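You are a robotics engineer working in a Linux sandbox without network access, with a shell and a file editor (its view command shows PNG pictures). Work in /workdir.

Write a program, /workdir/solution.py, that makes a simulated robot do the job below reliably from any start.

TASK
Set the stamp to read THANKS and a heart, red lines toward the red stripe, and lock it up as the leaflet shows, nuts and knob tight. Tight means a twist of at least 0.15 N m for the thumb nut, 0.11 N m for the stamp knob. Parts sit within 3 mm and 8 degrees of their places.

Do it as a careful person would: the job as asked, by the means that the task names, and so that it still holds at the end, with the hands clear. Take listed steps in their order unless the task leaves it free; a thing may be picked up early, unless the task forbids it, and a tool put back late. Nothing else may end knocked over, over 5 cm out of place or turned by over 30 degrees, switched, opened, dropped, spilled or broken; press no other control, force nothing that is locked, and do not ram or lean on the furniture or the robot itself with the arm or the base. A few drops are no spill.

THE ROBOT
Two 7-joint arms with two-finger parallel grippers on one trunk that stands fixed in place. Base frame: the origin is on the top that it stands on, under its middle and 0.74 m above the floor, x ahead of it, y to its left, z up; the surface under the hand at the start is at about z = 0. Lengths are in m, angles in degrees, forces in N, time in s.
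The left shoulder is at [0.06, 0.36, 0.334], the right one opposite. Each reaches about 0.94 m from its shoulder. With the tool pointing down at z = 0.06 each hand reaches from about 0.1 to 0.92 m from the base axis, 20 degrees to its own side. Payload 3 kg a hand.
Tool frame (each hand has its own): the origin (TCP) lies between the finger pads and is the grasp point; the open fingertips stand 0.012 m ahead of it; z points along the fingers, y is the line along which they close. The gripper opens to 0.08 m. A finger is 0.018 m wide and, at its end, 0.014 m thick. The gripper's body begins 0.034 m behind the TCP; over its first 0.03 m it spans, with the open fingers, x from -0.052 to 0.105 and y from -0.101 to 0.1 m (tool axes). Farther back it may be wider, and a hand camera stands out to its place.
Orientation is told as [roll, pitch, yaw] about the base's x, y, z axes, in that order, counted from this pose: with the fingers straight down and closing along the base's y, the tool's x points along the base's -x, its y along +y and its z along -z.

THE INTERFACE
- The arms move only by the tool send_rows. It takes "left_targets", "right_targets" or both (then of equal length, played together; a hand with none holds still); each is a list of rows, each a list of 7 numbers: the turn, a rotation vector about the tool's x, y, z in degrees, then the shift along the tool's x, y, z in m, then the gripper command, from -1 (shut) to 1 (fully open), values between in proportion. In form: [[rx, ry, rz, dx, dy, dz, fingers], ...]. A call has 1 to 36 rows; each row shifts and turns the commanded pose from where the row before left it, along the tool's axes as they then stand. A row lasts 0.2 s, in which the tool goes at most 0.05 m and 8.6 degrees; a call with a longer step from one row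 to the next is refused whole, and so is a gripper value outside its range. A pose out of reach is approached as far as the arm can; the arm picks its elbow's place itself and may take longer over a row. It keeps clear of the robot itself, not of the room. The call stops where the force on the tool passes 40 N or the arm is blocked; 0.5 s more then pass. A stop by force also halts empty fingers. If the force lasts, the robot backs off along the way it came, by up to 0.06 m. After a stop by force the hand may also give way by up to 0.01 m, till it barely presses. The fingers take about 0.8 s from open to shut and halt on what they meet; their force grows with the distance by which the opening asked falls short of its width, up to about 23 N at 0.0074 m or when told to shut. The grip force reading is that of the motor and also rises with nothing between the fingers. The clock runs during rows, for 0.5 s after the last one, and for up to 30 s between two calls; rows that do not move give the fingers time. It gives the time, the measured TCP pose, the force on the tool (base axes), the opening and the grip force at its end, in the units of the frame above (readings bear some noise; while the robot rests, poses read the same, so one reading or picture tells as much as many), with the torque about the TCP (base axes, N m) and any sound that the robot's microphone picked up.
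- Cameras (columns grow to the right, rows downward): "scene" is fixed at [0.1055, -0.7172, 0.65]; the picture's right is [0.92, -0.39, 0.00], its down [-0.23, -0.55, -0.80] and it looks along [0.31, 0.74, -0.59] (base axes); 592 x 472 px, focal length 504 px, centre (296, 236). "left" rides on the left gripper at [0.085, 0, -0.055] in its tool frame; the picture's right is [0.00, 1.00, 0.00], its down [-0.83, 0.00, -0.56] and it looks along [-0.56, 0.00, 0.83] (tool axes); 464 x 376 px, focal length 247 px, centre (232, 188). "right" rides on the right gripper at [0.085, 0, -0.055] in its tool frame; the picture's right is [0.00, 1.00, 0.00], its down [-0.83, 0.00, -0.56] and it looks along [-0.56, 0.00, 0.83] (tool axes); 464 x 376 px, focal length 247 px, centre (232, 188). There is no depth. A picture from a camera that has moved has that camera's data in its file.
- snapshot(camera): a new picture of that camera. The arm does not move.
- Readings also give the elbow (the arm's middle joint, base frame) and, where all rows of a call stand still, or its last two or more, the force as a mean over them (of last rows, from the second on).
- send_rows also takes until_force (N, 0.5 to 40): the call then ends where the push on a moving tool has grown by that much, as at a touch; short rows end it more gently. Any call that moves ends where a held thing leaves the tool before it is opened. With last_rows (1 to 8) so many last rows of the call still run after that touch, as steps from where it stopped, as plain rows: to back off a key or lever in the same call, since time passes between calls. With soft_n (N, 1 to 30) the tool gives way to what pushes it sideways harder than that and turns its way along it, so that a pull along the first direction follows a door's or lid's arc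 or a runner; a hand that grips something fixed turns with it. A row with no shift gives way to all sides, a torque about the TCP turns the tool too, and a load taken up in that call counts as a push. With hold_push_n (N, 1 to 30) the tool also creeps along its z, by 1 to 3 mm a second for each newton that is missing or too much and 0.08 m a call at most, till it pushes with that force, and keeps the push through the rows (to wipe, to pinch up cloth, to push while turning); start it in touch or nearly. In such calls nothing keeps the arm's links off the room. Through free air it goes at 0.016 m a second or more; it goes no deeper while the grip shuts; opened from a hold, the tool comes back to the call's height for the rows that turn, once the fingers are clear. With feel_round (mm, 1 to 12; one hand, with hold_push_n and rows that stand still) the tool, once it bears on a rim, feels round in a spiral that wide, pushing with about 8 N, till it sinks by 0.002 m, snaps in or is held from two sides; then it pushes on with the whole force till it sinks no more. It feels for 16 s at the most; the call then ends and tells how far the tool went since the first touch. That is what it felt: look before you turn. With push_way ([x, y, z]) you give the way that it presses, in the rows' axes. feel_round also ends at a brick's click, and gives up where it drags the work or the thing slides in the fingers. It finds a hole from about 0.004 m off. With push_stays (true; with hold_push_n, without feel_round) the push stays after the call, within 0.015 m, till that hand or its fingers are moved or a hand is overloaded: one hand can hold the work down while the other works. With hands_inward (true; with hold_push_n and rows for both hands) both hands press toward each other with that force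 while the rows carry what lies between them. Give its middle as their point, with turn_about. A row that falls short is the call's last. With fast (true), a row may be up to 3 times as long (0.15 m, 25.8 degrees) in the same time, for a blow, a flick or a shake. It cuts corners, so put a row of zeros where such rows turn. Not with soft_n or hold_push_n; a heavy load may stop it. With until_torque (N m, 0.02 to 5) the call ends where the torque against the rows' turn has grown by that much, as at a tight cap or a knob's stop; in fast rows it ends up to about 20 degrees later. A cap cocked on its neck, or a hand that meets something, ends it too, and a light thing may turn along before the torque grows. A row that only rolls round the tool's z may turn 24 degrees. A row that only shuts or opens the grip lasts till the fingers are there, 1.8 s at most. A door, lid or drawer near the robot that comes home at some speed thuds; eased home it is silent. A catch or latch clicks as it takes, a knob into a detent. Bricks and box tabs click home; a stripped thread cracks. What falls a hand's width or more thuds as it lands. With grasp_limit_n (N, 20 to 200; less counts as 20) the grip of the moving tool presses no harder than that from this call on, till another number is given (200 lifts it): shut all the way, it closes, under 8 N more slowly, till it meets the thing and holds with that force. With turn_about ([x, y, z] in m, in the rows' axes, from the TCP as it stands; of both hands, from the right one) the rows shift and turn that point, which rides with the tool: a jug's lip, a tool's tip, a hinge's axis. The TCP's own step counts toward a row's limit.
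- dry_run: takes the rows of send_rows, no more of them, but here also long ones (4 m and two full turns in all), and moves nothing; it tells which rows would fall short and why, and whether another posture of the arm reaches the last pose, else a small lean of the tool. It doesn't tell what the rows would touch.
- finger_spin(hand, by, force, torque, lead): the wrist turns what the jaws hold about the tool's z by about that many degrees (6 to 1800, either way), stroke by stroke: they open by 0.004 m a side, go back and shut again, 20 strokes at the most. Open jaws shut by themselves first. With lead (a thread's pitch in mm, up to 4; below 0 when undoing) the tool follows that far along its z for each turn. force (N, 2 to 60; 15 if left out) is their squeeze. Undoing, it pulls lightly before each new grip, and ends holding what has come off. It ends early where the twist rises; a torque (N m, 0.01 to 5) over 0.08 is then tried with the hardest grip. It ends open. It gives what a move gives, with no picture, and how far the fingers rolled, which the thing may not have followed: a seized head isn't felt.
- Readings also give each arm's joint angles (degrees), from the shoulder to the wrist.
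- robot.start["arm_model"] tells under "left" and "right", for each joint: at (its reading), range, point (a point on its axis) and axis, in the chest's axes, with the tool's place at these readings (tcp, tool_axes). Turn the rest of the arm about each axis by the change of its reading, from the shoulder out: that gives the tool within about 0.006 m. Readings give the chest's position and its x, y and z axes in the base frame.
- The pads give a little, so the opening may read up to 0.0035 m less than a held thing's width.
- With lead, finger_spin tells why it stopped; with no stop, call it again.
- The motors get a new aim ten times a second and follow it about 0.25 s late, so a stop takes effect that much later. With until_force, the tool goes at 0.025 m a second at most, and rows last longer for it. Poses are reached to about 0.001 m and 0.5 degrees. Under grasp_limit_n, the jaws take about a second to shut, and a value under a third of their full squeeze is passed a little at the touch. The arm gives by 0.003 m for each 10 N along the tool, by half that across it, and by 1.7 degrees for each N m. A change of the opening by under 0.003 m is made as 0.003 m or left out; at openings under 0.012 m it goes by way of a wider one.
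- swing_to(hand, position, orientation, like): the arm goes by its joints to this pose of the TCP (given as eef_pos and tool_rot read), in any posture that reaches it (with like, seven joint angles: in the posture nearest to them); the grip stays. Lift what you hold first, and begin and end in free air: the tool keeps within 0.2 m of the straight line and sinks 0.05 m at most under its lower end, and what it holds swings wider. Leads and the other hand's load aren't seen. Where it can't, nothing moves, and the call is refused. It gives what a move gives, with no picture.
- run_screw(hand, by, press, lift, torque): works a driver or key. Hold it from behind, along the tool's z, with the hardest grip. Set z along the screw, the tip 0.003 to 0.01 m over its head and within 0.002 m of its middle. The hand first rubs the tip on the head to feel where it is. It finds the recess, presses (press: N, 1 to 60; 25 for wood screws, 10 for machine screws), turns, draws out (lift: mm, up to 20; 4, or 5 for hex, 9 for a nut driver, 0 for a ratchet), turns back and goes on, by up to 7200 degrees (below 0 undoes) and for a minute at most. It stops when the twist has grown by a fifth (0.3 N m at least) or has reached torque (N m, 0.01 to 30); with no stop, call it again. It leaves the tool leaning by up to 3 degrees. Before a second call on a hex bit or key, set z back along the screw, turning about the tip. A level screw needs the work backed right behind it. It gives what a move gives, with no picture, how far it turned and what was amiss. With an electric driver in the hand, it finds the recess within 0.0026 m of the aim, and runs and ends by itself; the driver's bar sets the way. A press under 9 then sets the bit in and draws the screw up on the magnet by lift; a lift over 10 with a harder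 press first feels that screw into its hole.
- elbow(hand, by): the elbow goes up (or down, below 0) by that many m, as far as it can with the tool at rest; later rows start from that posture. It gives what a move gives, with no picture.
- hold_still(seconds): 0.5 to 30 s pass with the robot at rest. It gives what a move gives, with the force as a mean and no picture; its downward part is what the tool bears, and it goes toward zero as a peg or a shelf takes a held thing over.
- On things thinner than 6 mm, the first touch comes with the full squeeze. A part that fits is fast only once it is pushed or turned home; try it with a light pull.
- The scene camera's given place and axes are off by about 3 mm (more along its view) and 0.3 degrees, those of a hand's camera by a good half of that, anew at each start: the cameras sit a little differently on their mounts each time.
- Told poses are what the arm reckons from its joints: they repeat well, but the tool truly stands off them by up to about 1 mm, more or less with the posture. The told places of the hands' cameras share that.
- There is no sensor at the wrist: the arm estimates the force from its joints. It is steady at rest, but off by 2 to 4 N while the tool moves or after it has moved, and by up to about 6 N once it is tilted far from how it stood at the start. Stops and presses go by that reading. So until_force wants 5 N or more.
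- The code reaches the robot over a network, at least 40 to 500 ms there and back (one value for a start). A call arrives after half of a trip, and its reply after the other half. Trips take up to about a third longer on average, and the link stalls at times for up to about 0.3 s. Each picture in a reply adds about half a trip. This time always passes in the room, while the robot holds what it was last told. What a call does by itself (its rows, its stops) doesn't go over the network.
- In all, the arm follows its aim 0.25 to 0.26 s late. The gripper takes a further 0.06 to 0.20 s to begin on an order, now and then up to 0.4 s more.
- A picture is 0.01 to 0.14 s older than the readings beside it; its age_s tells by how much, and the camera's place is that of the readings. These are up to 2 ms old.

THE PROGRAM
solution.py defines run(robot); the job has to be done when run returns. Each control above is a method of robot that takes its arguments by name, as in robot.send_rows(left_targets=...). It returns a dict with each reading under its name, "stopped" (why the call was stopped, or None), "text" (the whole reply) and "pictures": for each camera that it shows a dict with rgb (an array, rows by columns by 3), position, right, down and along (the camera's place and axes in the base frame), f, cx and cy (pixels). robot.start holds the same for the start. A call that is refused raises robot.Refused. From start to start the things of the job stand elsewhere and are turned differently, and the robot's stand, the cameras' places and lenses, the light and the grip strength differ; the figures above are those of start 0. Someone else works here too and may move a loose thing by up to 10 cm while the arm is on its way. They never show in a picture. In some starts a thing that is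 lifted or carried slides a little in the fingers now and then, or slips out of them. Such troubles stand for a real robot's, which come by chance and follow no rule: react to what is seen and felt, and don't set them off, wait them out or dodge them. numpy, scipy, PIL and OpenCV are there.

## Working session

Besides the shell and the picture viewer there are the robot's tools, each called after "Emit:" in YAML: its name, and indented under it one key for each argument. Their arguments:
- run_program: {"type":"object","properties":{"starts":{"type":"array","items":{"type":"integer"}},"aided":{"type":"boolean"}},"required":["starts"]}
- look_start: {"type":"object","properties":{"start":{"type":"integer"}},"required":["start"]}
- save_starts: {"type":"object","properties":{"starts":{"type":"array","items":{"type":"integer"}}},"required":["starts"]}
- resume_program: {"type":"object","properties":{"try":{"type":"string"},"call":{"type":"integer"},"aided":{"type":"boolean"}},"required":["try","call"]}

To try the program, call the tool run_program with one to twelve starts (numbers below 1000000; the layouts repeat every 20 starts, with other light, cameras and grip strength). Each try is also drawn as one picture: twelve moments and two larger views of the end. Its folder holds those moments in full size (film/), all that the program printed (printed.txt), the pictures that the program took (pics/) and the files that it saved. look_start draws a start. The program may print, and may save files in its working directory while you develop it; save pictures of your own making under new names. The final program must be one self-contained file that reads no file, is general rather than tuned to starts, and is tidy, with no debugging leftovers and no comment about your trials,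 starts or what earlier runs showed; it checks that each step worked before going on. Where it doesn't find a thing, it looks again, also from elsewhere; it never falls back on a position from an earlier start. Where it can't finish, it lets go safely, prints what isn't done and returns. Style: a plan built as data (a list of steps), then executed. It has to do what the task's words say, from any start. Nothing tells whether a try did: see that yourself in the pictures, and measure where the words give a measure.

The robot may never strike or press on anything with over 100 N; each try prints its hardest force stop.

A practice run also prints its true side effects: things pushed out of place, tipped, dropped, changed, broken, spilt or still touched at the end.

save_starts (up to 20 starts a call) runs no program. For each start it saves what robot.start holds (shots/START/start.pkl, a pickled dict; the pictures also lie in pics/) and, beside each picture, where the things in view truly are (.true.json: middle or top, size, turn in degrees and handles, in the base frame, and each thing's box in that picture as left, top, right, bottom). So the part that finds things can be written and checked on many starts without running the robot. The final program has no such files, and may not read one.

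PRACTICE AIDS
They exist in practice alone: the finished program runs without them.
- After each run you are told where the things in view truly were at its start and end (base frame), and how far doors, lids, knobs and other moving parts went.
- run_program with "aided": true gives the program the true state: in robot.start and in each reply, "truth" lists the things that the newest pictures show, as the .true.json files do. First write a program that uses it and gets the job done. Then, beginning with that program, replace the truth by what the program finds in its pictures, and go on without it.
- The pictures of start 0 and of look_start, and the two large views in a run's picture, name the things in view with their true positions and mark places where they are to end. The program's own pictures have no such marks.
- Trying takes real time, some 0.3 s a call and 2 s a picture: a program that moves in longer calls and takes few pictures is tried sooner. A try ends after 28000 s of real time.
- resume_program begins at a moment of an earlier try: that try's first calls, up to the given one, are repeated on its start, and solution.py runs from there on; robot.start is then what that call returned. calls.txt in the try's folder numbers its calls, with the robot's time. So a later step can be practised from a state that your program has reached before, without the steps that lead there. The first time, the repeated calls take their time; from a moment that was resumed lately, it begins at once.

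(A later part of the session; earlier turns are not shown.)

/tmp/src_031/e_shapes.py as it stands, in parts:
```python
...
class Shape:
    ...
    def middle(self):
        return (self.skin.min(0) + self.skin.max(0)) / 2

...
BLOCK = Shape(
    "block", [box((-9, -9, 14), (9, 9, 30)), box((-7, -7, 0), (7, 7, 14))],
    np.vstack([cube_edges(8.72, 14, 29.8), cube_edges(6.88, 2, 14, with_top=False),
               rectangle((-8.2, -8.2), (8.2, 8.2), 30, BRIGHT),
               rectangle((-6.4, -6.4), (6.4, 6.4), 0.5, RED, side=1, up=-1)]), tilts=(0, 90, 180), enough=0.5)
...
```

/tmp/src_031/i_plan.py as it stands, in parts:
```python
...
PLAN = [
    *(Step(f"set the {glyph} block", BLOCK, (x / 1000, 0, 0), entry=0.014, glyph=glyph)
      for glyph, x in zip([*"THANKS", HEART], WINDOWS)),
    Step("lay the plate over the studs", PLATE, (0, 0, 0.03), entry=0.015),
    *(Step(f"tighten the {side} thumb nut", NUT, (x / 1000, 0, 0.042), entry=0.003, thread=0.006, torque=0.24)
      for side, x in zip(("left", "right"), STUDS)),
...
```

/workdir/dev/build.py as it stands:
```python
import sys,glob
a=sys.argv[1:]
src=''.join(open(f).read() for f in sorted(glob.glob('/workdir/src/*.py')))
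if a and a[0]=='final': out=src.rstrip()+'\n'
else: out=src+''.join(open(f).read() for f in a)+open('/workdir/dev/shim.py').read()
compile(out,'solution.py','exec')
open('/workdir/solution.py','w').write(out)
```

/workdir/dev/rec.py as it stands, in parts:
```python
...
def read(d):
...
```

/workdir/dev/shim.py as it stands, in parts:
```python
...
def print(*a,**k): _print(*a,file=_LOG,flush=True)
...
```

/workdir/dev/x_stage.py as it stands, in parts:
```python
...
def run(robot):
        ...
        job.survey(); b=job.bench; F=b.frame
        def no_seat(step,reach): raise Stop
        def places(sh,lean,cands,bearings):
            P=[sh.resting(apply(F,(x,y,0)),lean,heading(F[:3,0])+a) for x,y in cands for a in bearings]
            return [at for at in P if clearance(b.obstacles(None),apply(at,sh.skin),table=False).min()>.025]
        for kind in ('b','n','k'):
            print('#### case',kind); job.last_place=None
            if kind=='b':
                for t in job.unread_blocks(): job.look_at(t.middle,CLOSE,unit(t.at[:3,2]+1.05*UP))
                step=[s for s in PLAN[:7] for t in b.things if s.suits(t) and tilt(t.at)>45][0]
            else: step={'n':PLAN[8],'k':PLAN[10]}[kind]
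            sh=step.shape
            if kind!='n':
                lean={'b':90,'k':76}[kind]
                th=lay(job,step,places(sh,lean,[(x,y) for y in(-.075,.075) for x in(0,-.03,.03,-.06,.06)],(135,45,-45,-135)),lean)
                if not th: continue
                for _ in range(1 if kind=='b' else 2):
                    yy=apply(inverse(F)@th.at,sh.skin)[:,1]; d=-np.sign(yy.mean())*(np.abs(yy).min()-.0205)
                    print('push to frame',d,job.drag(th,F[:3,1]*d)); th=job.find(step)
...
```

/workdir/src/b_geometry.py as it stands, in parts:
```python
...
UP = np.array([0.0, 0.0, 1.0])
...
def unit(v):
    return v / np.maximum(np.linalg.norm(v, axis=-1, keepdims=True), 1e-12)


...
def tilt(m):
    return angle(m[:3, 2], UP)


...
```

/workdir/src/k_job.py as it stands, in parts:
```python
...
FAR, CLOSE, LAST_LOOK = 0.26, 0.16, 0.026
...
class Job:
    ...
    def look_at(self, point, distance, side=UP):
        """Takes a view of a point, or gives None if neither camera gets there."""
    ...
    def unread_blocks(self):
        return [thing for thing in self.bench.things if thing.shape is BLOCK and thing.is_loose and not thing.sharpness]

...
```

```bash
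cd /workdir && cat src/a_head.py src/d_arm.py; cat src/h_bench.py
```

```text
"""Sets a letter stamp to THANKS and a heart and locks it up.

The hand cameras find the parts, which are then fitted with models of their edges.
Every part is moved by the same means: choose an arm and a grip that are clear at both
ends, look again from close by, take it, measure it in the fingers, seat it, check it.
Lengths are in m; poses are 4 x 4 matrices in the base frame.
"""
import itertools
from contextlib import suppress
from dataclasses import dataclass, field, replace
from functools import cache, cached_property, partial

import cv2
import numpy as np
from scipy import ndimage
from scipy.spatial import ConvexHull
from scipy.spatial.transform import Rotation


# ---------------------------------------------------------------- moving an arm

PARKED = np.array([-35.0, -25.0, 0.0, 140.0, 0.0, 65.0, -35.0])


class Setback(Exception):
    """Something did not go as planned; the step may be tried again."""


class NotFound(Exception):
    """Something that the job needs is nowhere to be seen."""


class Arm:
    """One arm with its gripper and camera."""

    def __init__(self, robot, name, readings):
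        self.robot, self.name, self.readings = robot, name, readings
        self.chain = Chain(robot.start["arm_model"][name], np.array(readings["chest position"]))
        self.other = None
        self.aim, self.opening = self.tool, self.width
        self.load = np.zeros((0, 3))
        self.random = np.random.default_rng(0)
        self.mount = self.told_mount = inverse(self.tool) @ told_pose(robot.start["pictures"][name])
        self.pad_offsets, self.dead_ends = [], []

    def reading(self, what):
        return np.array(self.readings[f"{self.name}_{what}"], float)

    @property
    def tool(self):
        turn = Rotation.from_euler("xyz", self.reading("tool_rot"), degrees=True).as_matrix()
        return pose(self.reading("eef_pos"), turn @ DOWNWARD)

    @property
    def joints(self):
        return self.reading("joint angles")

    @property
    def width(self):
        return float(self.reading("width"))

    def call(self, control, **arguments):
        reply = getattr(self.robot, control)(**arguments)
        self.readings.update(reply)
        return reply

    def look(self):
        picture = self.robot.snapshot(camera=self.name)["pictures"][self.name]
        if len(self.pad_offsets) < 3 and self.width > 0.07:
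            self.calibrate(View(picture, self.tool, self.told_mount, self.width))
        return View(picture, self.tool, self.mount, self.width)

    def calibrate(self, view):
        """Corrects the camera's place on the hand by where it sees the finger pads."""
        guesses = [shifted(view.tool, far * view.camera[:3, 2]) for far in np.linspace(-0.01, 0.01, 41)]
        at, support = search(pads_shape(view.opening), guesses, view, 0.005, leeway(4, 0.001), level=False, margin=0)
        if support > 0.7:
            self.pad_offsets.append(apply(inverse(view.tool), at[:3, 3]))
            self.mount = shifted(self.told_mount, -np.median(self.pad_offsets, axis=0))

    # -- short moves along a line

    def line(self, goal, step=0.03, rests=0, **options):
        """Moves along a straight line; tells why it stopped, or None."""
        shift = goal[:3, 3] - self.aim[:3, 3]
        turn = Rotation.from_matrix(self.aim[:3, :3].T @ goal[:3, :3]).as_rotvec()
        count = int(np.ceil(max(1, np.linalg.norm(shift) / step, np.linalg.norm(turn) / 0.13)))
        count = min(count, 36 - rests)
        fingers = float(np.clip(self.opening / 0.04 - 1, -1, 1))
        rows = []
        for i in range(count):
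            axes = self.aim[:3, :3] @ Rotation.from_rotvec(turn * i / count).as_matrix()
            rows.append(np.r_[np.degrees(turn) / count, shift @ axes / count, fingers].tolist())
        rows += [[0.0] * 6 + [fingers]] * rests
        reply = self.call("send_rows", **{f"{self.name}_targets": rows}, **options)
        distance, turned = gap(self.tool, goal)
        if reply["stopped"] or "hold_push_n" in options:
            self.aim = self.tool
            return reply["stopped"]
        if distance > 0.004 or turned > 2:
            self.aim = self.tool
            self.dead_ends.append(self.joints)
            return "fell short"
        self.aim = goal
        return None

    def move(self, goal, **options):
        stopped = self.line(goal, **options)
        if stopped:
            raise Setback(f"the {self.name} hand did not arrive: {stopped}")

    def centre_on(self, goal):
        """Moves gently to a pose close by, and again if an earlier push has left the arm's aim off."""
        if self.line(goal, step=0.002, rests=1, until_force=15) or gap(self.tool, goal)[0] > 0.0012:
            self.aim = self.tool
            self.move(goal, step=0.002, rests=1, until_force=15)

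    def rise(self, by):
        self.move(shifted(self.aim, by * UP), step=0.015)

    def grip(self, opening):
        self.opening = opening
        self.line(self.aim)

    # -- postures and long moves

    def room(self, joints, solids):
        """Clearance of the links from the room and the robot, for each posture."""
        balls, plinths = self.chain.balls(joints), [self.chain.plinth, self.other.chain.plinth]
        links, ends, roots = (LINK_OF > 0) & (LINK_OF < 5), LINK_OF > 2, LINK_OF < 2

        def apart(mine, theirs, their_radii):
            d = np.linalg.norm(balls[:, mine, None] - theirs[:, None], axis=-1)
            return (d - RADII[mine, None] - their_radii).min((1, 2))

        return np.min([
            (clearance(solids, balls[:, links], 0.12) - RADII[links]).min(1),
            (clearance(plinths, balls[:, ends], 0.12, table=False) - RADII[ends]).min(1),
            apart(ends, balls[:, roots], RADII[roots]),
            apart(LINK_OF > 0, self.other.chain.balls(PARKED), RADII),
            np.linalg.norm(balls[:, WRIST_BALL] - self.other.chain.shoulder, axis=1) - WRIST_FROM_SHOULDER], axis=0)

    def postures(self, tool, solids, near=None):
        """Clear postures for a pose with their costs, the best first."""
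        joints = self.chain.solve(tool)
        if not len(joints):
            return joints, np.zeros(0)
        room = self.room(joints, solids)
        failures = np.zeros(len(joints))
        for dead_end in self.dead_ends:
            distance, turned = gap(tool, self.chain.tool(dead_end))
            failures += (np.abs(joints - dead_end).max(1) < 20) | (distance < 0.05 and turned < 7)
        cost = self.chain.strain(joints) + 40 * np.maximum(0, 0.03 - room) + 3 * failures
        if near is not None:
            cost += (((joints - near) / (150, 100, 150, 150, 150, 150, 500)) ** 2).sum(1)
        order = np.argsort(cost)
        order = order[(room[order] > 0.005) & (failures[order] < 3)]
        return joints[order], cost[order]

    def posture(self, tools, solids, near=None):
        """The best posture for the first pose from which the others lie close by, and its cost."""
        first, costs = self.postures(tools[0], solids, near)
        for tool in tools[1:]:
            others, other_costs = self.postures(tool, solids) if len(first) else (first, costs)
            if not len(others):
                return None, np.inf
            change = np.abs(first[:, None] - others).max(2)
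            costs = costs + (other_costs / 2 + np.where(change < 22, change / 40, np.inf)).min(1)
        if not len(first) or not np.isfinite(costs.min()):
            return None, np.inf
        return first[costs.argmin()], float(costs.min())

    def slack(self, joints, solids):
        """The tool's place, and by how much the loaded hand and the links are clearer than need be, by posture."""
        axes, origins = (part[:, 5] for part in self.chain.frames(joints))
        points = np.vstack([hand_points(self.width), self.load])[::2]
        hand = clearance(solids, origins[:, None] + points @ axes.transpose(0, 2, 1)).min(1)
        return origins, np.column_stack([hand - 0.012, self.room(joints, solids) - 0.005])

    def leg_rise(self, start, end, solids, route_ends):
        """How high the tool rises between two postures, or None if that way is not clear.

        Only close to a tight end of the whole route may the way be about as tight as there.
        """
        count = int(np.abs(end - start).max() / 2.5) + 4
        joints = np.linspace(start, end, count)
        places = self.chain.frames(joints)[1][:, 5]
        straight = np.linspace(places[0], places[-1], count)
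        if (np.linalg.norm(places - straight, axis=1).max() > 0.16
                or places[:, 2].min() < min(places[0, 2], places[-1, 2]) - 0.035):
            return None
        least = np.min([slack - 0.002 + 0.1 * np.linalg.norm(places - place, axis=1, keepdims=True)
                        for place, slack in zip(*route_ends)], axis=0)
        return places[:, 2].max() if (self.slack(joints, solids)[1] >= np.minimum(0, least)).all() else None

    def drawn_to(self, joints, place, direction):
        """A posture near the given one that has the tool near a place and a direction."""
        for _ in range(8):
            axes, origins = self.chain.frames(np.vstack([joints, joints + np.eye(7)]))
            state = np.hstack([origins[:, 5] * (0.4, 0.4, 1), 0.05 * axes[:, 5, :, 2]])
            slope = (state[1:] - state[0]).T
            miss = np.r_[place * (0.4, 0.4, 1), 0.05 * direction] - state[0]
            joints = joints + slope.T @ np.linalg.solve(slope @ slope.T + 1e-6 * np.eye(6), miss)
            joints = np.clip(joints, self.chain.low + 5, self.chain.high - 5)
        return joints

    def routes(self, end, solids):
        """Clear chains of postures from here to the end: low and direct ones first."""
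        start = self.joints
        a, b = self.chain.tool(start), self.chain.tool(end)
        low, high = max(a[2, 3], b[2, 3]) + 0.03, max(a[2, 3] + 0.01, b[2, 3] + 0.15)
        if not len(self.load):
            low = high = np.inf

        def between(legs, lift):
            return [self.drawn_to(start + t * (end - start),
                                  (1 - t) * a[:3, 3] + t * b[:3, 3] + lift * UP,
                                  unit((1 - t) * a[:3, 2] + t * b[:3, 2]))
                    for t in np.arange(1, legs) / legs]

        def over(lift):
            return [self.drawn_to(q, m[:3, 3] + lift * UP, m[:3, 2]) for q, m in ((start, a), (end, b))]

        def ways():
            for legs, lift in ((1, 0), (2, 0), (2, 0.015), (3, 0.015), (4, 0.015)):
                yield between(legs, lift), low
            for lift in (0.03, 0.06, 0.12, 0.2):
                up, down = over(lift)
                for legs in (1, 2, 3):
                    yield between(legs, lift), high
                    yield [up] + between(legs, lift) + [down], high
            for spread in np.linspace(8, 45, 150):
                middle = between(2, 0.1)[0] + self.random.normal(0, spread, 7)
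                middle = np.clip(middle, self.chain.low + 8, self.chain.high - 8)
                up, down = over(0.08)
                yield [up, middle, down], high

        route_ends = self.slack(np.array([start, end]), solids)
        for stops, ceiling in ways():
            chain = [start] + stops + [end]
            rises = (self.leg_rise(p, q, solids, route_ends) for p, q in zip(chain, chain[1:]))
            if all(rise is not None and rise < ceiling for rise in rises):
                yield chain[1:]

    def swing(self, joints, tool=None):
        tool = self.chain.tool(joints) if tool is None else tool
        turn = Rotation.from_matrix(tool[:3, :3] @ DOWNWARD).as_euler("xyz", degrees=True)
        reply = self.call("swing_to", hand=self.name, position=tool[:3, 3].tolist(),
                          orientation=turn.tolist(), like=joints.tolist())
        if reply["stopped"] or gap(self.tool, tool)[0] > 0.005:
            self.aim = self.tool
            raise Setback(f"the {self.name} arm did not arrive: {reply['stopped']}")
        self.aim = tool

    def travel(self, end, solids, tool=None):
        """Goes through free air to a posture."""
        for attempt in range(5):
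            route = next(itertools.islice(self.routes(end, solids), 2 * attempt, None), None)
            if route is None:
                break
            try:
                for joints in route[:-1]:
                    self.swing(joints)
                return self.swing(end, tool)
            except self.robot.Refused:
                continue
        raise self.dead_end(end, f"the {self.name} arm finds no clear way")

    def dead_end(self, joints, reason):
        """A setback that counts against a posture when the next one is chosen."""
        self.dead_ends.append(joints)
        return Setback(reason)



# ---------------------------------------------------------------- what lies where

BOARD_TOP = 0.006
# The fixtures in the frame's axes: x runs the way the stamp reads, y away from the stripe.
BOARD = box((-380, -190, -6), (380, 130, 0))
RESTS = [box((x - 4, 31, 0), (x + 4, 60, 10)) for x in (185, 305)]
BRACKETS = [box((x - 10, -27, 0), (x + 10, 27, 12)) for x in (-99, 99)]
BARS = ([box((-102, y - 6.25, 0), (102, y + 6.25, 14)) for y in (-13.75, 13.75)]
        + [box((a + 7.5, -8, 0), (b - 7.5, 8, 14)) for a, b in zip([-109.5, *WINDOWS], [*WINDOWS, 109.5])])
LEAFLET = box((-220, -4, 0), (220, 30, 300)).moved(pose((0, 0.143, -0.006), rot(0, -27)))
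WALL = box((-900, 340, -6), (900, 400, 900))
# What the hands keep out of for want of a view, in the base frame: always, and till the frame is found.
BEHIND = [MAST, box((-900, -900, 0), (50, 900, 200))]
UNSEEN_ROOM = [box((120, -900, 0), (900, 900, 90)), box((480, -900, 0), (900, 900, 290)),
               box((680, -900, 0), (900, 900, 900))]


@dataclass(eq=False)
class Thing:
    shape: Shape
    at: np.ndarray
    doubt: float = 1.0
    glyph: str = None
    sharpness: float = 0.0
    is_loose: bool = True
    last_view: View = None

    @property
    def middle(self):
        return apply(self.at, self.shape.middle)

    @property
    def solids(self):
        return self.shape.placed(self.at)


class TopView:
    """A view redrawn as the surface under the camera looks from straight above."""

    def __init__(self, view, level, step):
        reach = 1.35 * (view.eye[2] - level)
        steps = np.arange(-reach, reach, step)
        offsets = np.dstack([*np.meshgrid(steps, steps), np.zeros((len(steps),) * 2)])
        self.view, self.level, self.step = view, level, step
        self.points = offsets + (*view.eye[:2], level)
        self.pixels = view.project(self.points)
        self.shown = (self.of(view.free) > 3) & (np.linalg.norm(offsets, axis=2) < reach)

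    def of(self, image):
        return sample(image, self.pixels)

    def patches(self, image, least):
        """The points of each connected patch in which an image passes a value."""
        labels, count = ndimage.label((self.of(image) > least) & self.shown)
        return (self.points[labels == index] for index in range(1, count + 1))

    def covered(self, solids):
        """The cells that some solids hide, with a rim of 3 mm."""
        mask, eye = np.zeros(self.shown.shape, np.uint8), self.view.eye
        for solid in solids:
            rays = solid.corners - eye
            shadow = eye + rays * (self.level - eye[2]) / np.minimum(rays[:, 2:], -0.02)
            cells = (shadow - self.points[0, 0]) / self.step
            cv2.fillConvexPoly(mask, cv2.convexHull(np.int32(cells[:, :2].round())), 1)
        return ndimage.binary_dilation(mask, iterations=round(0.003 / self.step))


def towards(eye, point, height):
    """The point at some height on the line from an eye through a point."""
    return eye + (point - eye) * (height - eye[2]) / (point[2] - eye[2])


def apart(shape, a, b):
    """The mean distance between a part's points in two poses."""
    return np.linalg.norm(apply(a, shape.skin) - apply(b, shape.skin), axis=1).mean()


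def coloured(shape, view, points):
    """Which points have the part's colour."""
    pixels = view.project(points)
    red, blue, light = (sample(image, pixels) for image in (view.redness, view.blueness, view.lightness))
    if shape is KNOB:
        return (red > 0.24) & (blue > -0.52) & (light < -0.6)
    if shape is BLOCK:
        return (red > -0.03) & ((blue > -0.58) | (light < -1.1))
    return (red > -0.05) & (blue < -0.48)


def looks_like(shape, at, view):
    """Whether the part's colour fills a fitted outline; of the clear plate, the stud's."""
    body = PLATE.solids[1] if shape is PLATE else max(shape.solids, key=lambda solid: solid.half.prod())
    points = apply(at @ body.at, lattice(-0.5 * body.half, 0.5 * body.half, 0.003))
    points = points[view.shows(points)]
    return len(points) > 0 and coloured(shape, view, points).mean() > 0.45


class Bench:
    """The frame, the fixtures round it and the loose things, as last seen."""

    def __init__(self, plinths):
        self.plinths = plinths
        self.frame = None
        self.things = []

    def fixed(self, solids):
        return [solid.moved(self.frame) for solid in solids]

    def low_solids(self, things):
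        fixtures = self.fixed([BOARD, *RESTS, *BRACKETS, *BARS, *FRAME.solids[1:]])
        return fixtures + [solid for thing in things for solid in thing.solids]

    def solids(self, without=None):
        if self.frame is None:
            return BEHIND + UNSEEN_ROOM
        others = [thing for thing in self.things if thing is not without]
        return BEHIND + self.fixed([LEAFLET, WALL]) + self.low_solids(others)

    def obstacles(self, without):
        """The solids that stand on the board and round it."""
        return [solid for solid in self.solids(without) if solid.at[2, 3] > BOARD_TOP]

    def bearers(self, shape, without=None):
        """The solids on which a part may come to lie."""
        return self.low_solids(thing for thing in self.things if thing is not without
                               and (PLATE in (shape, thing.shape) or not thing.is_loose))

    def screens(self, without=None):
        """The solids that can hide something."""
        return self.low_solids([]) + self.opaque(without)

    def opaque(self, without=None):
        return [solid for thing in self.things if thing is not without for solid in thing.solids[thing.shape.is_clear:]]

    # -- the frame

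    def find_frame(self, view):
        """Looks for the red stripe, and for the frame along it."""
        top, best = TopView(view, BOARD_TOP + 0.014, 0.001), 0.68
        for points in (patch for least in (0.55, 0.35, 0.15) for patch in top.patches(view.redness, least)):
            middle = points.mean(0)
            along = np.linalg.svd(points - middle, full_matrices=False)[2][0]
            for turn in (0, 180) if 0.11 < np.ptp(points @ along) < 0.13 else ():
                guess = pose(middle, rot(2, heading(along) + turn)) @ pose((0, 0.0165, -0.014))
                at, support = search(FRAME, [guess], view, 0.005, leeway((3, 3, 0.1), (0.01, 0.01, 2)))
                if support > best and Trace(view, FRAME, at).share > 0.7:
                    self.frame, best = at, support

    def refit_frame(self, view, place):
        """Measures the frame anew, so that it is right at the given place in its own axes."""
        at, support = search(FRAME, [self.frame], view, 0.003, leeway((3, 3, 0.7), (0.3, 0.3, 0.7)), self.opaque())
        if support < 0.3:
            raise Setback("the frame is not to be seen in its place")
        level = pose(self.frame[:3, 3], rot(2, heading(at[:3, 0])))
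        self.frame = shifted(level, (apply(at, place) - apply(level, place)) * (1, 1, 0))

    def stud_offset(self, view):
        """How far the stud of the plate, which has some play, stands off the frame's middle."""
        expected = self.frame @ pose((0, 0, 0.03))
        at, support = search(KNOB_STUD, [expected], view, 0.004, leeway((2, 2, 0.05), 0.01), self.opaque())
        return (at - expected)[:3, 3] * (1, 1, 0) * (support > 0.5)

    # -- resting poses

    def settled(self, shape, at, eye, without=None):
        """A pose eased into a natural rest, and along the line of sight to a likely height."""
        up = at[2, :3]
        lean = min(shape.tilts, key=lambda degrees: abs(degrees - tilt(at)))
        bearing = 90 * round(heading(up) / 90) if shape is BLOCK else heading(up)
        ease = pose(shape.middle, turn_onto(rot(2, bearing) @ rot(1, lean) @ UP, up)) @ pose(-shape.middle)
        if apart(shape, at @ ease, at) < 0.0014:
            at = at @ ease
        skin = apply(at, shape.skin)
        least = (floor(self.fixed([BOARD]), skin, -0.0025) - skin[:, 2]).max()
        most = (floor(self.bearers(shape, without), skin, 0.0025) - skin[:, 2]).max()
        sight = eye - apply(at, shape.middle)
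        return shifted(at, sight * min(least, most, key=abs) / max(sight[2], 0.5 * np.linalg.norm(sight)))

    def rests_of_plate(self, stud, eye, yaws, without):
        """Poses of the plate with its stud seen at a place, borne by whatever is under it."""
        underside, solids = PLATE.skin[PLATE.skin[:, 2] < 0.001], self.bearers(PLATE, without)
        poses = []
        for yaw, grow in itertools.product(yaws, (-0.002, 0.002)):
            flat = pose(stud * (1, 1, 0), rot(2, yaw))
            heights = floor(solids, apply(flat, underside), grow)
            faces = ConvexHull(np.vstack([underside + heights[:, None] * UP, -UP])).equations
            face = min(faces[faces[:, 2] > 0.1], key=lambda face: -face[3] / face[2])
            at = flat @ pose(-face[3] / face[2] * UP, turn_onto(UP, face[:3]))
            middle = apply(at, PLATE.middle)
            at = shifted(at, towards(eye, stud, middle[2]) - middle)
            if not poses or apart(PLATE, at, poses[-1]) > 0.001:
                poses.append(at)
        return poses

    def rests(self, shape, spot, eye, without):
        """Poses in which a part may rest, seen at a spot."""
        if shape is PLATE:
            return self.rests_of_plate(spot, eye, range(0, 180, 3), without)
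        poses, under = [], spot + lattice((-0.01, -0.01, 0), (0.01, 0.01, 0), 0.02)
        for level, lean in itertools.product({*floor(self.bearers(shape, without), under).round(3)}, shape.tilts):
            yaws = range(0, 360, 15) if lean % 180 else range(0, 90, 15) if shape is BLOCK else [0]
            middle = towards(eye, spot, apply(shape.resting(level * UP, lean, 0), shape.middle)[2])
            poses += [shape.resting(np.r_[middle[:2], level], lean, yaw) for yaw in yaws]
        return poses

    # -- finding and following things

    def spots(self, view):
        """Places that stand out from their surroundings and that nothing known explains."""
        top = TopView(view, 0.015, 0.0015)
        nearest = ndimage.distance_transform_edt(~top.shown, return_distances=False, return_indices=True)
        colours = top.of(np.dstack([view.lightness, 2 * view.redness, 2 * view.blueness]))[tuple(nearest)]
        usual = (cv2.medianBlur(np.uint8(np.clip(50 * colours + 150, 0, 255)), 45) - 150.0) / 50
        known = BEHIND + self.plinths + self.fixed([LEAFLET, *RESTS, *BRACKETS]) + self.opaque()
        bare_frame = top.covered(self.fixed(FRAME.solids)) & (colours[..., 2] > -0.36)
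        unknown = top.shown & ~top.covered(known) & ~bare_frame
        oddness = blurred(np.minimum(np.linalg.norm(colours - usual, axis=2), 1) * unknown, 3.5)
        peaks = (oddness == ndimage.maximum_filter(oddness, 13)) & (oddness > 0.15)
        return top.points[peaks][np.argsort(-oddness[peaks])]

    def fitted(self, shape, guesses, view, reach, without):
        """The best resting pose near some guesses, and its support: 0 if it can't be the part."""
        screens, tipping = self.screens(without), 0.3 if shape is PLATE else 3
        at, _ = search(shape, guesses, view, reach, leeway((5, 5, 0.5), (tipping, tipping, 8)), screens)
        at = self.settled(shape, at, view.eye, without)
        at, support = fit(shape, at, view, leeway((3, 3, 0.1), (0.1, 0.1, 5)), screens, (2, 1.2))
        core = apply(at, (shape.middle + shape.skin) / 2)
        is_real = (Trace(view, shape, at, screens).share > 0.4 and looks_like(shape, at, view)
                   and clearance(screens, core).min() > -0.001)
        return at, support if is_real else 0.0

    def identified(self, spot, view, without=None):
        """The part that best explains a spot, with its pose and support."""
        around = spot + np.array(list(itertools.product(range(-14, 15, 2), range(-14, 15, 2), [0]))) / 1000
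        best = None, None, 0.0
        for shape, cells, reach in ((BLOCK, 20, 0.016), (NUT, 30, 0.012), (KNOB, 40, 0.02), (PLATE, 6, 0.005)):
            if coloured(shape, view, around).sum() >= cells:
                at, support = self.fitted(shape, self.rests(shape, spot, view.eye, without), view, reach, without)
                if support > max(shape.enough, best[2]):
                    best = shape, at, support
        return best

    def record(self, thing, at, view):
        """Takes a sighting, unless a better one of the thing in the same place is known."""
        thing.last_view, doubt = view, view.doubt(apply(at, thing.shape.middle))
        if apart(thing.shape, at, thing.at) > 1.5 * max(doubt, thing.doubt):
            thing.doubt, thing.sharpness = 1.0, 0.0
        reading = read_label(view, at, self.screens(thing)) if thing.shape is BLOCK else None
        if reading and reading[2] > 0.7 * thing.sharpness:
            thing.glyph, quarters, thing.sharpness = reading
            at, thing.at = at @ quarters, thing.at @ quarters
        if doubt < 1.2 * thing.doubt:
            thing.at, thing.doubt = at, doubt

    def follow(self, thing, view):
        """Fits a known thing anew where a view shows its place, and forgets it if it is gone."""
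        shape, guesses = thing.shape, [thing.at]
        share, doubt = Trace(view, shape, thing.at, self.screens(thing)).share, view.doubt(thing.middle)
        if share < 0.45 or doubt > 0.0045:
            return
        if shape is PLATE:
            guesses = self.rests_of_plate(thing.middle, view.eye, [heading(thing.at[:3, 0])], thing)
        at, support = self.fitted(shape, guesses, view, 0.004, thing)
        if support < 0.75:
            other, other_at, other_support = self.identified(thing.middle, view, thing)
            if other_support > support + 0.06:
                at, support = other_at, other_support
                thing.shape, thing.at, thing.doubt, thing.sharpness = other, at, 1.0, 0.0
        if support > thing.shape.enough - 0.1:
            self.record(thing, at, view)
        elif share > 0.75:
            self.things.remove(thing)

    def notice(self, view):
        """Brings what is known up to date with a view."""
        if self.frame is None:
            self.find_frame(view)
        if self.frame is None:
            return
        for thing in [thing for thing in self.things if thing.is_loose]:
            self.follow(thing, view)
        for spot in self.spots(view):
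            if view.shows(spot[None], self.opaque())[0]:
                shape, at, _ = self.identified(spot, view)
                if shape:
                    self.things.append(Thing(shape, at))
                    self.record(self.things[-1], at, view)
```

```bash
cd /workdir && python3 - <<'E'
import re
s=open('dev/x_stage.py').read()
a=s.index("                for t in job.unread_blocks()"); b=s.index("            else: step={'n'")
s=s[:a]+"""                lying=[t for t in b.things if t.shape is BLOCK and tilt(t.at)>45]
                print('lying',[(t.glyph,t.middle.round(3).tolist()) for t in lying],'unread',[t.middle.round(3).tolist() for t in job.unread_blocks()])
                for t in job.unread_blocks():
                    v=job.look_at(t.middle,CLOSE,unit(t.at[:3,2]+1.05*UP)); print('side look',v is not None,t.glyph,t in b.things)
                have={t.glyph for t in b.things if t.shape is BLOCK and tilt(t.at)<45}
                step=([s for s in PLAN[:7] if s.glyph not in have] or [PLAN[0]])[0]
                print('step',step.title)
"""+s[b:]
open('dev/x_stage.py','w').write(s)
E
python3 dev/build.py dev/x_log.py dev/x_stage.py; cat dev/dig.py | head -50; cat dev/seg.sh; tail -5 runs/036_start81/log.txt | cut -c1-700
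```

```text
import sys,re
# digest: one line per event that is out of the ordinary
for d in sys.argv[1:]:
    print('==',d); L=open(d+'/log.txt').read().split('\n'); t=0;n=0; cur=''; line=''
    for l in L:
        m=re.match(r'  #(\d+) \S+ \S+ t(\d+)',l)
        if m: n,t=m.groups()
        if 'REFUSED' in l: line+=' REF'
        elif l.startswith('> do'): line=f'#{n} t{t} '+l[5:].replace('set the ','').replace('tighten the ','')[:12]+':'
        elif l.startswith('< choose'): m=re.search(r'(left|right) .*lean(\d+)',l); line+=f' {m[1][0].upper()}{m[2]}'
        elif 'feel_round' in l: line+=' feel'+re.search(r"feel_round': (\d)",l)[1]
        elif l.startswith('< shows_in') and 'False' in l: line+=f' ?#{n}'
        elif 'finger_spin' in l: line+=' s'
        elif l.startswith(('> set_down','> put_back')): line+=' '+l.split()[1]
        elif l.startswith('  hold support'):
            m=re.match(r'  hold support (\S+) moved \[(.*)\] (\S+)deg',l); v=[float(x) for x in m[2].split()]
            if max(map(abs,v))>1.5 or float(m[3])>3 or float(m[1])<.5: line+=f' [#{n} s{m[1]} {v[0]:.0f},{v[1]:.0f},{v[2]:.0f} {float(m[3]):.0f}d]'
        elif l.startswith('done'): print(line); line=''
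        elif l.startswith(('set the','lay the','tighten the','looking round','clearing')): line+=f' !#{n} '+l.split(': ',1)[1][:48]
        elif l.startswith(('stopped','Traceback','real time')) or 'Error' in l: print(line[:900],l[:100]); line=''
#!/bin/bash
# seg.sh RUN FROM TO [width]
f=/workdir/runs/$1/log.txt
sed -n "$(grep -n "^  #$2 " $f | cut -d: -f1),$(grep -n "^  #$3 " $f | cut -d: -f1)p" $f | grep -v -E "^< look cpu|snapshot" | sed -E "s/ J\[[^]]*\]//; s/send_rows/rows/; s/cpu[0-9.]+ //; s/, 'push_way[^}]*//" | cut -c1-${4:-170}
    step=[s for s in PLAN[:7] for t in b.things if s.suits(t) and tilt(t.at)>45][0]
         ~~~~~~~~~~~~~~~~~~~~~~~~~~~~~~~~~~~~~~~~~~~~~~~~~~~~~~~~~~~~~~~~~~~~~~~^^^
IndexError: list index out of range

real time 98.97151398658752 cpu 35.866568871
```

Emit:
run_program:
  starts: [81,93,96]
  aided: true

```text
start 81: the program ran to its end; ended at 201 s after 99 calls; force stops 0; side effects: none; picture: runs/037_start81/film.png
truly, at the start (base frame, m): letter k block middle [0.288, 0.146, 0.021], turned -100.0 degrees; heart block middle [0.26, 0.02, 0.021], turned 122.0 degrees; letter a block middle [0.328, 0.404, 0.015], turned -180.0 degrees; letter s block middle [0.192, -0.013, 0.021], turned -11.0 degrees; letter t block middle [0.313, 0.235, 0.021], turned 60.0 degrees; letter n block middle [0.297, 0.024, 0.021], turned 18.0 degrees; letter h block middle [0.183, 0.05, 0.021], turned -63.0 degrees; locking plate middle [0.372, -0.225, 0.02], turned -89.0 degrees; thumb nut middle [0.447, -0.248, 0.013], turned -129.0 degrees; thumb nut middle [0.299, -0.189, 0.013], turned -179.0 degrees; stamp knob middle [0.312, -0.313, 0.021], turned 132.0 degrees; letter e block middle [0.408, 0.191, 0.021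], turned -90.0 degrees; stamp leaflet middle [0.593, 0.01, 0.133], turned -90.0 degrees; letter r block middle [0.268, 0.315, 0.021], turned 0.0 degrees; stamp frame middle [0.353, 0.01, 0.029], turned -90.0 degrees; stamp parts board middle [0.323, 0.01, 0.008], turned -90.0 degrees
truly, at the end (base frame, m): letter k block middle [0.288, 0.146, 0.021], turned -100.0 degrees; heart block middle [0.26, 0.02, 0.021], turned 122.0 degrees; letter a block middle [0.328, 0.404, 0.015], turned -180.0 degrees; letter s block middle [0.192, -0.013, 0.021], turned -11.0 degrees; letter t block middle [0.313, 0.235, 0.021], turned 60.0 degrees; letter n block middle [0.297, 0.024, 0.021], turned 18.0 degrees; letter h block middle [0.183, 0.05, 0.021], turned -63.0 degrees; locking plate middle [0.372, -0.225, 0.02], turned -89.0 degrees; thumb nut middle [0.447, -0.248, 0.013], turned -129.0 degrees; thumb nut middle [0.257, -0.23, 0.017], turned -1.0 degrees; stamp knob middle [0.283, -0.043, 0.021], turned 73.0 degrees; teal stitched napkin middle [0.286, 0.602, 0.001], its own corners [[0.418, 0.48, 0.001], [0.409, 0.724, 0.002], [0.162, 0.718, 0.001], [0.171, 0.474, 0.003]], 100% lying open
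CRASH ~~~~~~~^^^^^^^^^^^^^^
  File "solution.py", line 1996, in g
    r=f(self,*a,**k)
  File "solution.py", line 1728, in drag
    self.arm.move(shifted(self.arm.aim, -0.002 * UP))
    ~~~~~~~~~~~~~^^^^^^^^^^^^^^^^^^^^^^^^^^^^^^^^^^^^
  File "solution.py", line 375, in move
    raise Setback(f"the {self.name} hand did not arrive: {stopped}")
<run_path>.Setback: the left hand did not arrive: fell short

start 93: the program ran to its end; ended at 274 s after 137 calls; force stops 0; side effects: none; picture: runs/037_start93/film.png
truly, at the start (base frame, m): letter k block middle [0.358, 0.354, 0.015], turned -78.0 degrees; heart block middle [0.284, 0.072, 0.021], turned -11.0 degrees; letter a block middle [0.398, 0.283, 0.021], turned 79.0 degrees; letter s block middle [0.293, -0.004, 0.021], turned -158.0 degrees; letter t block middle [0.323, 0.086, 0.021], turned -159.0 degrees; letter n block middle [0.3, 0.191, 0.021], turned -54.0 degrees; letter h block middle [0.205, 0.026, 0.021], turned 84.0 degrees; locking plate middle [0.413, -0.391, 0.014], turned 31.0 degrees; thumb nut middle [0.297, -0.297, 0.013], turned -170.0 degrees; thumb nut middle [0.432, -0.294, 0.013], turned 19.0 degrees; stamp knob middle [0.28, -0.182, 0.021], turned 178.0 degrees; stamp leaflet middle [0.601, -0.024, 0.133], turned -90.0 degrees; stamp frame middle [0.353, -0.04, 0.029], turned -90.0 degrees; stamp parts board middle [0.323, -0.04, 0.008], turned -90.0 degrees; letter e block middle [0.408, 0.141, 0.021], turned -90.0 degrees; letter r block middle [0.268, 0.265, 0.021], turned 0.0 degrees
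truly, at the end (base frame, m): letter k block middle [0.358, 0.354, 0.015], turned -78.0 degrees; heart block middle [0.284, 0.072, 0.021], turned -11.0 degrees; letter a block middle [0.398, 0.283, 0.021], turned 79.0 degrees; letter s block middle [0.293, -0.004, 0.021], turned -158.0 degrees; letter t block middle [0.323, 0.086, 0.021], turned -159.0 degrees; letter n block middle [0.3, 0.191, 0.021], turned -54.0 degrees; letter h block middle [0.205, 0.026, 0.021], turned 84.0 degrees; locking plate middle [0.413, -0.391, 0.014], turned 31.0 degrees; thumb nut middle [0.253, -0.277, 0.017], turned -90.0 degrees; thumb nut middle [0.432, -0.294, 0.013], turned 19.0 degrees; stamp knob middle [0.241, -0.091, 0.028], turned -84.0 degrees; teal stitched napkin middle [0.286, 0.552, 0.001], its own corners [[0.418, 0.43, 0.001], [0.409, 0.674, 0.002], [0.162, 0.668, 0.001], [0.171, 0.424, 0.003]], 100% lying open

start 96: the program ran to its end; ended at 348 s after 176 calls; force stops 1, the hardest at 40 N; side effects: none; picture: runs/037_start96/film.png
truly, at the start (base frame, m): letter k block middle [0.227, 0.279, 0.021], turned -120.0 degrees; heart block middle [0.442, 0.404, 0.015], turned -107.0 degrees; letter a block middle [0.33, 0.118, 0.021], turned 111.0 degrees; letter s block middle [0.269, 0.329, 0.021], turned -84.0 degrees; letter t block middle [0.394, 0.17, 0.021], turned -9.0 degrees; letter n block middle [0.316, 0.176, 0.021], turned 147.0 degrees; letter h block middle [0.248, 0.222, 0.021], turned -45.0 degrees; locking plate middle [0.409, -0.29, 0.014], turned -70.0 degrees; thumb nut middle [0.514, -0.28, 0.013], turned 157.0 degrees; thumb nut middle [0.353, -0.079, 0.013], turned 168.0 degrees; stamp knob middle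 [0.328, -0.305, 0.028], turned -90.0 degrees; stamp leaflet middle [0.643, 0.01, 0.133], turned -90.0 degrees; letter e block middle [0.458, 0.191, 0.021], turned -90.0 degrees; stamp frame middle [0.403, 0.01, 0.029], turned -90.0 degrees; letter r block middle [0.318, 0.315, 0.021], turned 0.0 degrees; stamp parts board middle [0.373, 0.01, 0.008], turned -90.0 degrees
truly, at the end (base frame, m): letter k block middle [0.227, 0.279, 0.021], turned -120.0 degrees; heart block middle [0.442, 0.404, 0.015], turned -107.0 degrees; letter a block middle [0.33, 0.118, 0.021], turned 111.0 degrees; letter s block middle [0.269, 0.329, 0.021], turned -84.0 degrees; letter t block middle [0.403, 0.073, 0.021], turned -90.0 degrees; letter n block middle [0.316, 0.176, 0.021], turned 147.0 degrees; letter h block middle [0.248, 0.222, 0.021], turned -45.0 degrees; locking plate middle [0.409, -0.29, 0.014], turned -70.0 degrees; thumb nut middle [0.514, -0.28, 0.013], turned 157.0 degrees; thumb nut middle [0.303, -0.228, 0.017], turned 0.0 degrees; stamp knob middle [0.333, -0.022, 0.021], turned 177.0 degrees; teal stitched napkin middle [0.336, 0.602, 0.001], its own corners [[0.468, 0.48, 0.001], [0.459, 0.724, 0.002], [0.213, 0.718, 0.001], [0.221, 0.474, 0.003]], 100% lying open; letter r block middle [0.318, 0.315, 0.021], turned 0.0 degrees
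CRASH ~~~~~~~^^^^^^^^^^^^^^
  File "solution.py", line 1996, in g
    r=f(self,*a,**k)
  File "solution.py", line 1728, in drag
    self.arm.move(shifted(self.arm.aim, -0.002 * UP))
    ~~~~~~~~~~~~~^^^^^^^^^^^^^^^^^^^^^^^^^^^^^^^^^^^^
  File "solution.py", line 375, in move
    raise Setback(f"the {self.name} hand did not arrive: {stopped}")
<run_path>.Setback: the left hand did not arrive: fell short
```

```bash
cd /workdir && for s in 81 93 96; do echo "== $s"; grep -v -E "^< look cpu|snapshot|swing_to|^< look_at_hold|hold support|^  #" runs/037_start$s/log.txt | cut -c1-260 | head -70; done
```

```text
== 81
< survey cpu35.6 nut@[0.447,-0.248,0.013]t0 nut@[0.298,-0.189,0.013]t0 T@[0.312,0.235,0.021]t0 E@[0.407,0.191,0.021]t0 heart@[0.26,0.02,0.021]t0 H@[0.183,0.05,0.021]t0 S@[0.192,-0.013,0.021]t0 K@[0.288,0.147,0.021]t0 N@[0.297,0.025,0.021]t0 plate@[0.372,-0.225
#### case b
lying [] unread []
step set the T block
< find cpu2.3 T@[0.313,0.235,0.021]t0| letter t block err(tool) [ 0.4 -0.   0.2] tilt 0.0/0 yaw 60.3/60.0
no way to lay
#### case n
< find cpu1.0 nut@[0.299,-0.189,0.013]t0| thumb nut err(tool) [0.2 0.4 0.6] tilt 0.0/0 yaw 0.1/-179.0
> take nut tighten the left thumb nut
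> set_down 
< find cpu1.5 nut@[0.256,-0.23,0.018]t90| thumb nut err(tool) [ 1.2 -0.2 -0.2] tilt 90.0/90 yaw 178.5/-1.0
< find cpu1.5 nut@[0.257,-0.23,0.018]t90| thumb nut err(tool) [ 0.6 -0.  -0.6] tilt 90.0/90 yaw -179.5/-1.0
no way to lay
#### case k
< find cpu2.5 knob@[0.311,-0.314,0.022]t76| stamp knob err(tool) [ 1.6 -0.5 -0.1] tilt 76.0/76 yaw -47.2/132.0
> take knob tighten the knob
> set_down 
< find cpu0.9 knob@[0.273,-0.054,0.022]t76| stamp knob err(tool) [ 0.9 -0.  -0.4] tilt 76.0/75 yaw -50.4/-167.0
> drag knob 
push to frame 0.037276438505422935 True
< find cpu1.2 knob@[0.28,-0.046,0.022]t76| stamp knob err(tool) [ 0.2  0.  -0.7] tilt 76.0/76 yaw -52.5/106.0
> drag knob 
Traceback (most recent call last):
  File "solution.py", line 2102, in run
    try: _run(_Spy(robot))
         ~~~~^^^^^^^^^^^^^
  File "solution.py", line 2057, in run
    print('push to frame',d,job.drag(th,F[:3,1]*d)); th=job.find(step)
                            ~~~~~~~~^^^^^^^^^^^^^^
  File "solution.py", line 1996, in g
    r=f(self,*a,**k)
  File "solution.py", line 1728, in drag
    self.arm.move(shifted(self.arm.aim, -0.002 * UP))
    ~~~~~~~~~~~~~^^^^^^^^^^^^^^^^^^^^^^^^^^^^^^^^^^^^
  File "solution.py", line 375, in move
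    raise Setback(f"the {self.name} hand did not arrive: {stopped}")
<run_path>.Setback: the left hand did not arrive: fell short

real time 201.88648128509521 cpu 62.859991404
== 93
< survey cpu40.8 knob@[0.279,-0.182,0.022]t76 N@[0.298,0.191,0.021]t0 H@[0.204,0.027,0.021]t0 E@[0.406,0.141,0.021]t0 heart@[0.282,0.073,0.021]t0 S@[0.291,-0.003,0.021]t0 T@[0.321,0.087,0.021]t0 R@[0.266,0.266,0.021]t0 K@[0.356,0.355,0.015]t0 A@[0.396,0.284,0.
#### case b
lying [] unread []
step set the T block
< find cpu1.4 T@[0.322,0.086,0.021]t0| letter t block err(tool) [1.  0.2 0.5] tilt 0.0/0 yaw -159.4/-159.0
no way to lay
#### case n
< find cpu1.8 nut@[0.296,-0.297,0.013]t0| thumb nut err(tool) [0.4 0.3 0.7] tilt 0.0/0 yaw -0.1/-170.0
> take nut tighten the left thumb nut
> set_down 
< find cpu1.4 nut@[0.252,-0.277,0.018]t90| thumb nut err(tool) [ 0.7  0.1 -0.4] tilt 90.0/90 yaw 88.9/-90.0
< find cpu1.1 nut@[0.252,-0.276,0.018]t90| thumb nut err(tool) [ 0.8  0.7 -0.4] tilt 90.0/90 yaw 88.6/-90.0
no way to lay
#### case k
< find cpu0.3 knob@[0.28,-0.182,0.022]t76| stamp knob err(tool) [ 0.6 -0.2 -0.5] tilt 76.0/76 yaw -2.8/178.0
> take knob tighten the knob
> set_down 
< find cpu1.0 knob@[0.281,-0.066,0.022]t76| stamp knob err(tool) [ 0.2  0.5 -0.7] tilt 76.0/75 yaw -40.3/78.0
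> drag knob 
push to frame 0.027341991284780282 True
< find cpu1.3 knob@[0.287,-0.054,0.022]t76| stamp knob err(tool) [ 0.4  0.2 -0.6] tilt 76.0/74 yaw -40.0/58.0
> drag knob 
push to frame 0.021651119006357755 True
< find cpu1.3 knob@[0.277,-0.057,0.022]t76| stamp knob err(tool) [ 0.8  0.7 -0.4] tilt 76.0/74 yaw -58.2/65.0
> do tighten the knob
< find cpu1.1 knob@[0.278,-0.058,0.022]t76| stamp knob err(tool) [ 0.6  0.5 -0.5] tilt 76.0/74 yaw -58.1/65.0
> take knob tighten the knob
< choose_grip cpu2.3 left cost7.4 open0.048 z0.0246 lean35
> set_down 
< find cpu1.6 knob@[0.241,-0.09,0.028]t0| stamp knob err(tool) [ 0.5 -0.4  0.2] tilt 0.0/0 yaw 119.9/-84.0
> take knob tighten the knob
< choose_grip cpu2.1 left cost1.0 open0.048 z0.0400 lean0
done: would seat
> put_back
real time 264.48172092437744 cpu 77.429773177
== 96
< survey cpu41.0 nut@[0.513,-0.28,0.012]t0 nut@[0.353,-0.078,0.012]t0 H@[0.248,0.223,0.021]t0 T@[0.393,0.171,0.021]t0 N@[0.315,0.178,0.021]t0 E@[0.457,0.192,0.021]t0 A@[0.33,0.12,0.021]t0 S@[0.268,0.33,0.021]t0 R@[0.317,0.317,0.021]t0 K@[0.226,0.28,0.021]t0 he
#### case b
lying [] unread []
step set the T block
< find cpu2.6 T@[0.393,0.17,0.021]t0| letter t block err(tool) [0.6 0.4 0.3] tilt 0.0/0 yaw -8.9/-9.0
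> take block set the T block
> set_down 
< find cpu1.1 T@[0.327,0.043,0.015]t90| letter t block err(tool) [0.6 0.5 0.3] tilt 90.0/90 yaw 86.4/49.0
> drag block 
push to frame 0.03968226171577857 True
< find cpu0.8 T@[0.329,0.042,0.015]t90| letter t block err(tool) [1.1 0.4 0.5] tilt 90.0/90 yaw 83.8/45.0
> do set the T block
< find cpu0.8 T@[0.329,0.043,0.015]t90| letter t block err(tool) [1.  0.5 0.5] tilt 90.0/90 yaw 86.9/45.0
> take block set the T block
< choose_grip cpu2.1 left cost13.8 open0.032 z0.0230 lean30
> set_down 
< find cpu2.1 T@[0.292,0.022,0.021]t0| letter t block err(tool) [0.4 0.2 0.2] tilt 0.0/0 yaw -120.8/-120.0
> take block set the T block
< choose_grip cpu1.0 left cost1.1 open0.032 z0.0350 lean0
> seat set the T block 
< refit_frame cpu0.0 [0.4025 0.0103 0.006 ] -90.15
< refit_frame cpu0.0 [0.4025 0.0103 0.006 ] -90.23
> secure set the T block
< shows_in_place cpu0.1 True
done: set the T block
#### case n
< find cpu0.3 nut@[0.352,-0.079,0.012]t0| thumb nut err(tool) [0.4 0.4 0.7] tilt 0.0/0 yaw -0.2/168.0
> take nut tighten the left thumb nut
> set_down 
< find cpu2.0 nut@[0.303,-0.228,0.018]t90| thumb nut err(tool) [ 0.4  0.4 -0.6] tilt 90.0/90 yaw 179.4/0.0
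< find cpu0.9 nut@[0.303,-0.228,0.018]t90| thumb nut err(tool) [ 0.2  0.2 -0.7] tilt 90.0/90 yaw -178.9/0.0
no way to lay
#### case k
< find cpu2.8 knob@[0.287,-0.278,0.028]t0| stamp knob err(tool) [-0.2  0.  -0.1] tilt 0.0/0 yaw -0.0/-80.0
> take knob tighten the knob
> set_down 
< find cpu1.0 knob@[0.326,-0.017,0.022]t76| stamp knob err(tool) [ 1.2  0.5 -0.2] tilt 76.0/76 yaw -45.5/-102.0
> drag knob 
push to frame 0.03250220274149963 True
< find cpu0.7 knob@[0.333,-0.023,0.022]t76| stamp knob err(tool) [ 0.7 -0.2 -0.4] tilt 76.0/75 yaw -128.4/171.0
> drag knob 
Traceback (most recent call last):
  File "solution.py", line 2102, in run
    try: _run(_Spy(robot))
         ~~~~^^^^^^^^^^^^^
  File "solution.py", line 2057, in run
    print('push to frame',d,job.drag(th,F[:3,1]*d)); th=job.find(step)
                            ~~~~~~~~^^^^^^^^^^^^^^
  File "solution.py", line 1996, in g
    r=f(self,*a,**k)
  File "solution.py", line 1728, in drag
    self.arm.move(shifted(self.arm.aim, -0.002 * UP))
    ~~~~~~~~~~~~~^^^^^^^^^^^^^^^^^^^^^^^^^^^^^^^^^^^^
  File "solution.py", line 375, in move
    raise Setback(f"the {self.name} hand did not arrive: {stopped}")
<run_path>.Setback: the left hand did not arrive: fell short

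real time 327.4614017009735 cpu 89.810741889
```

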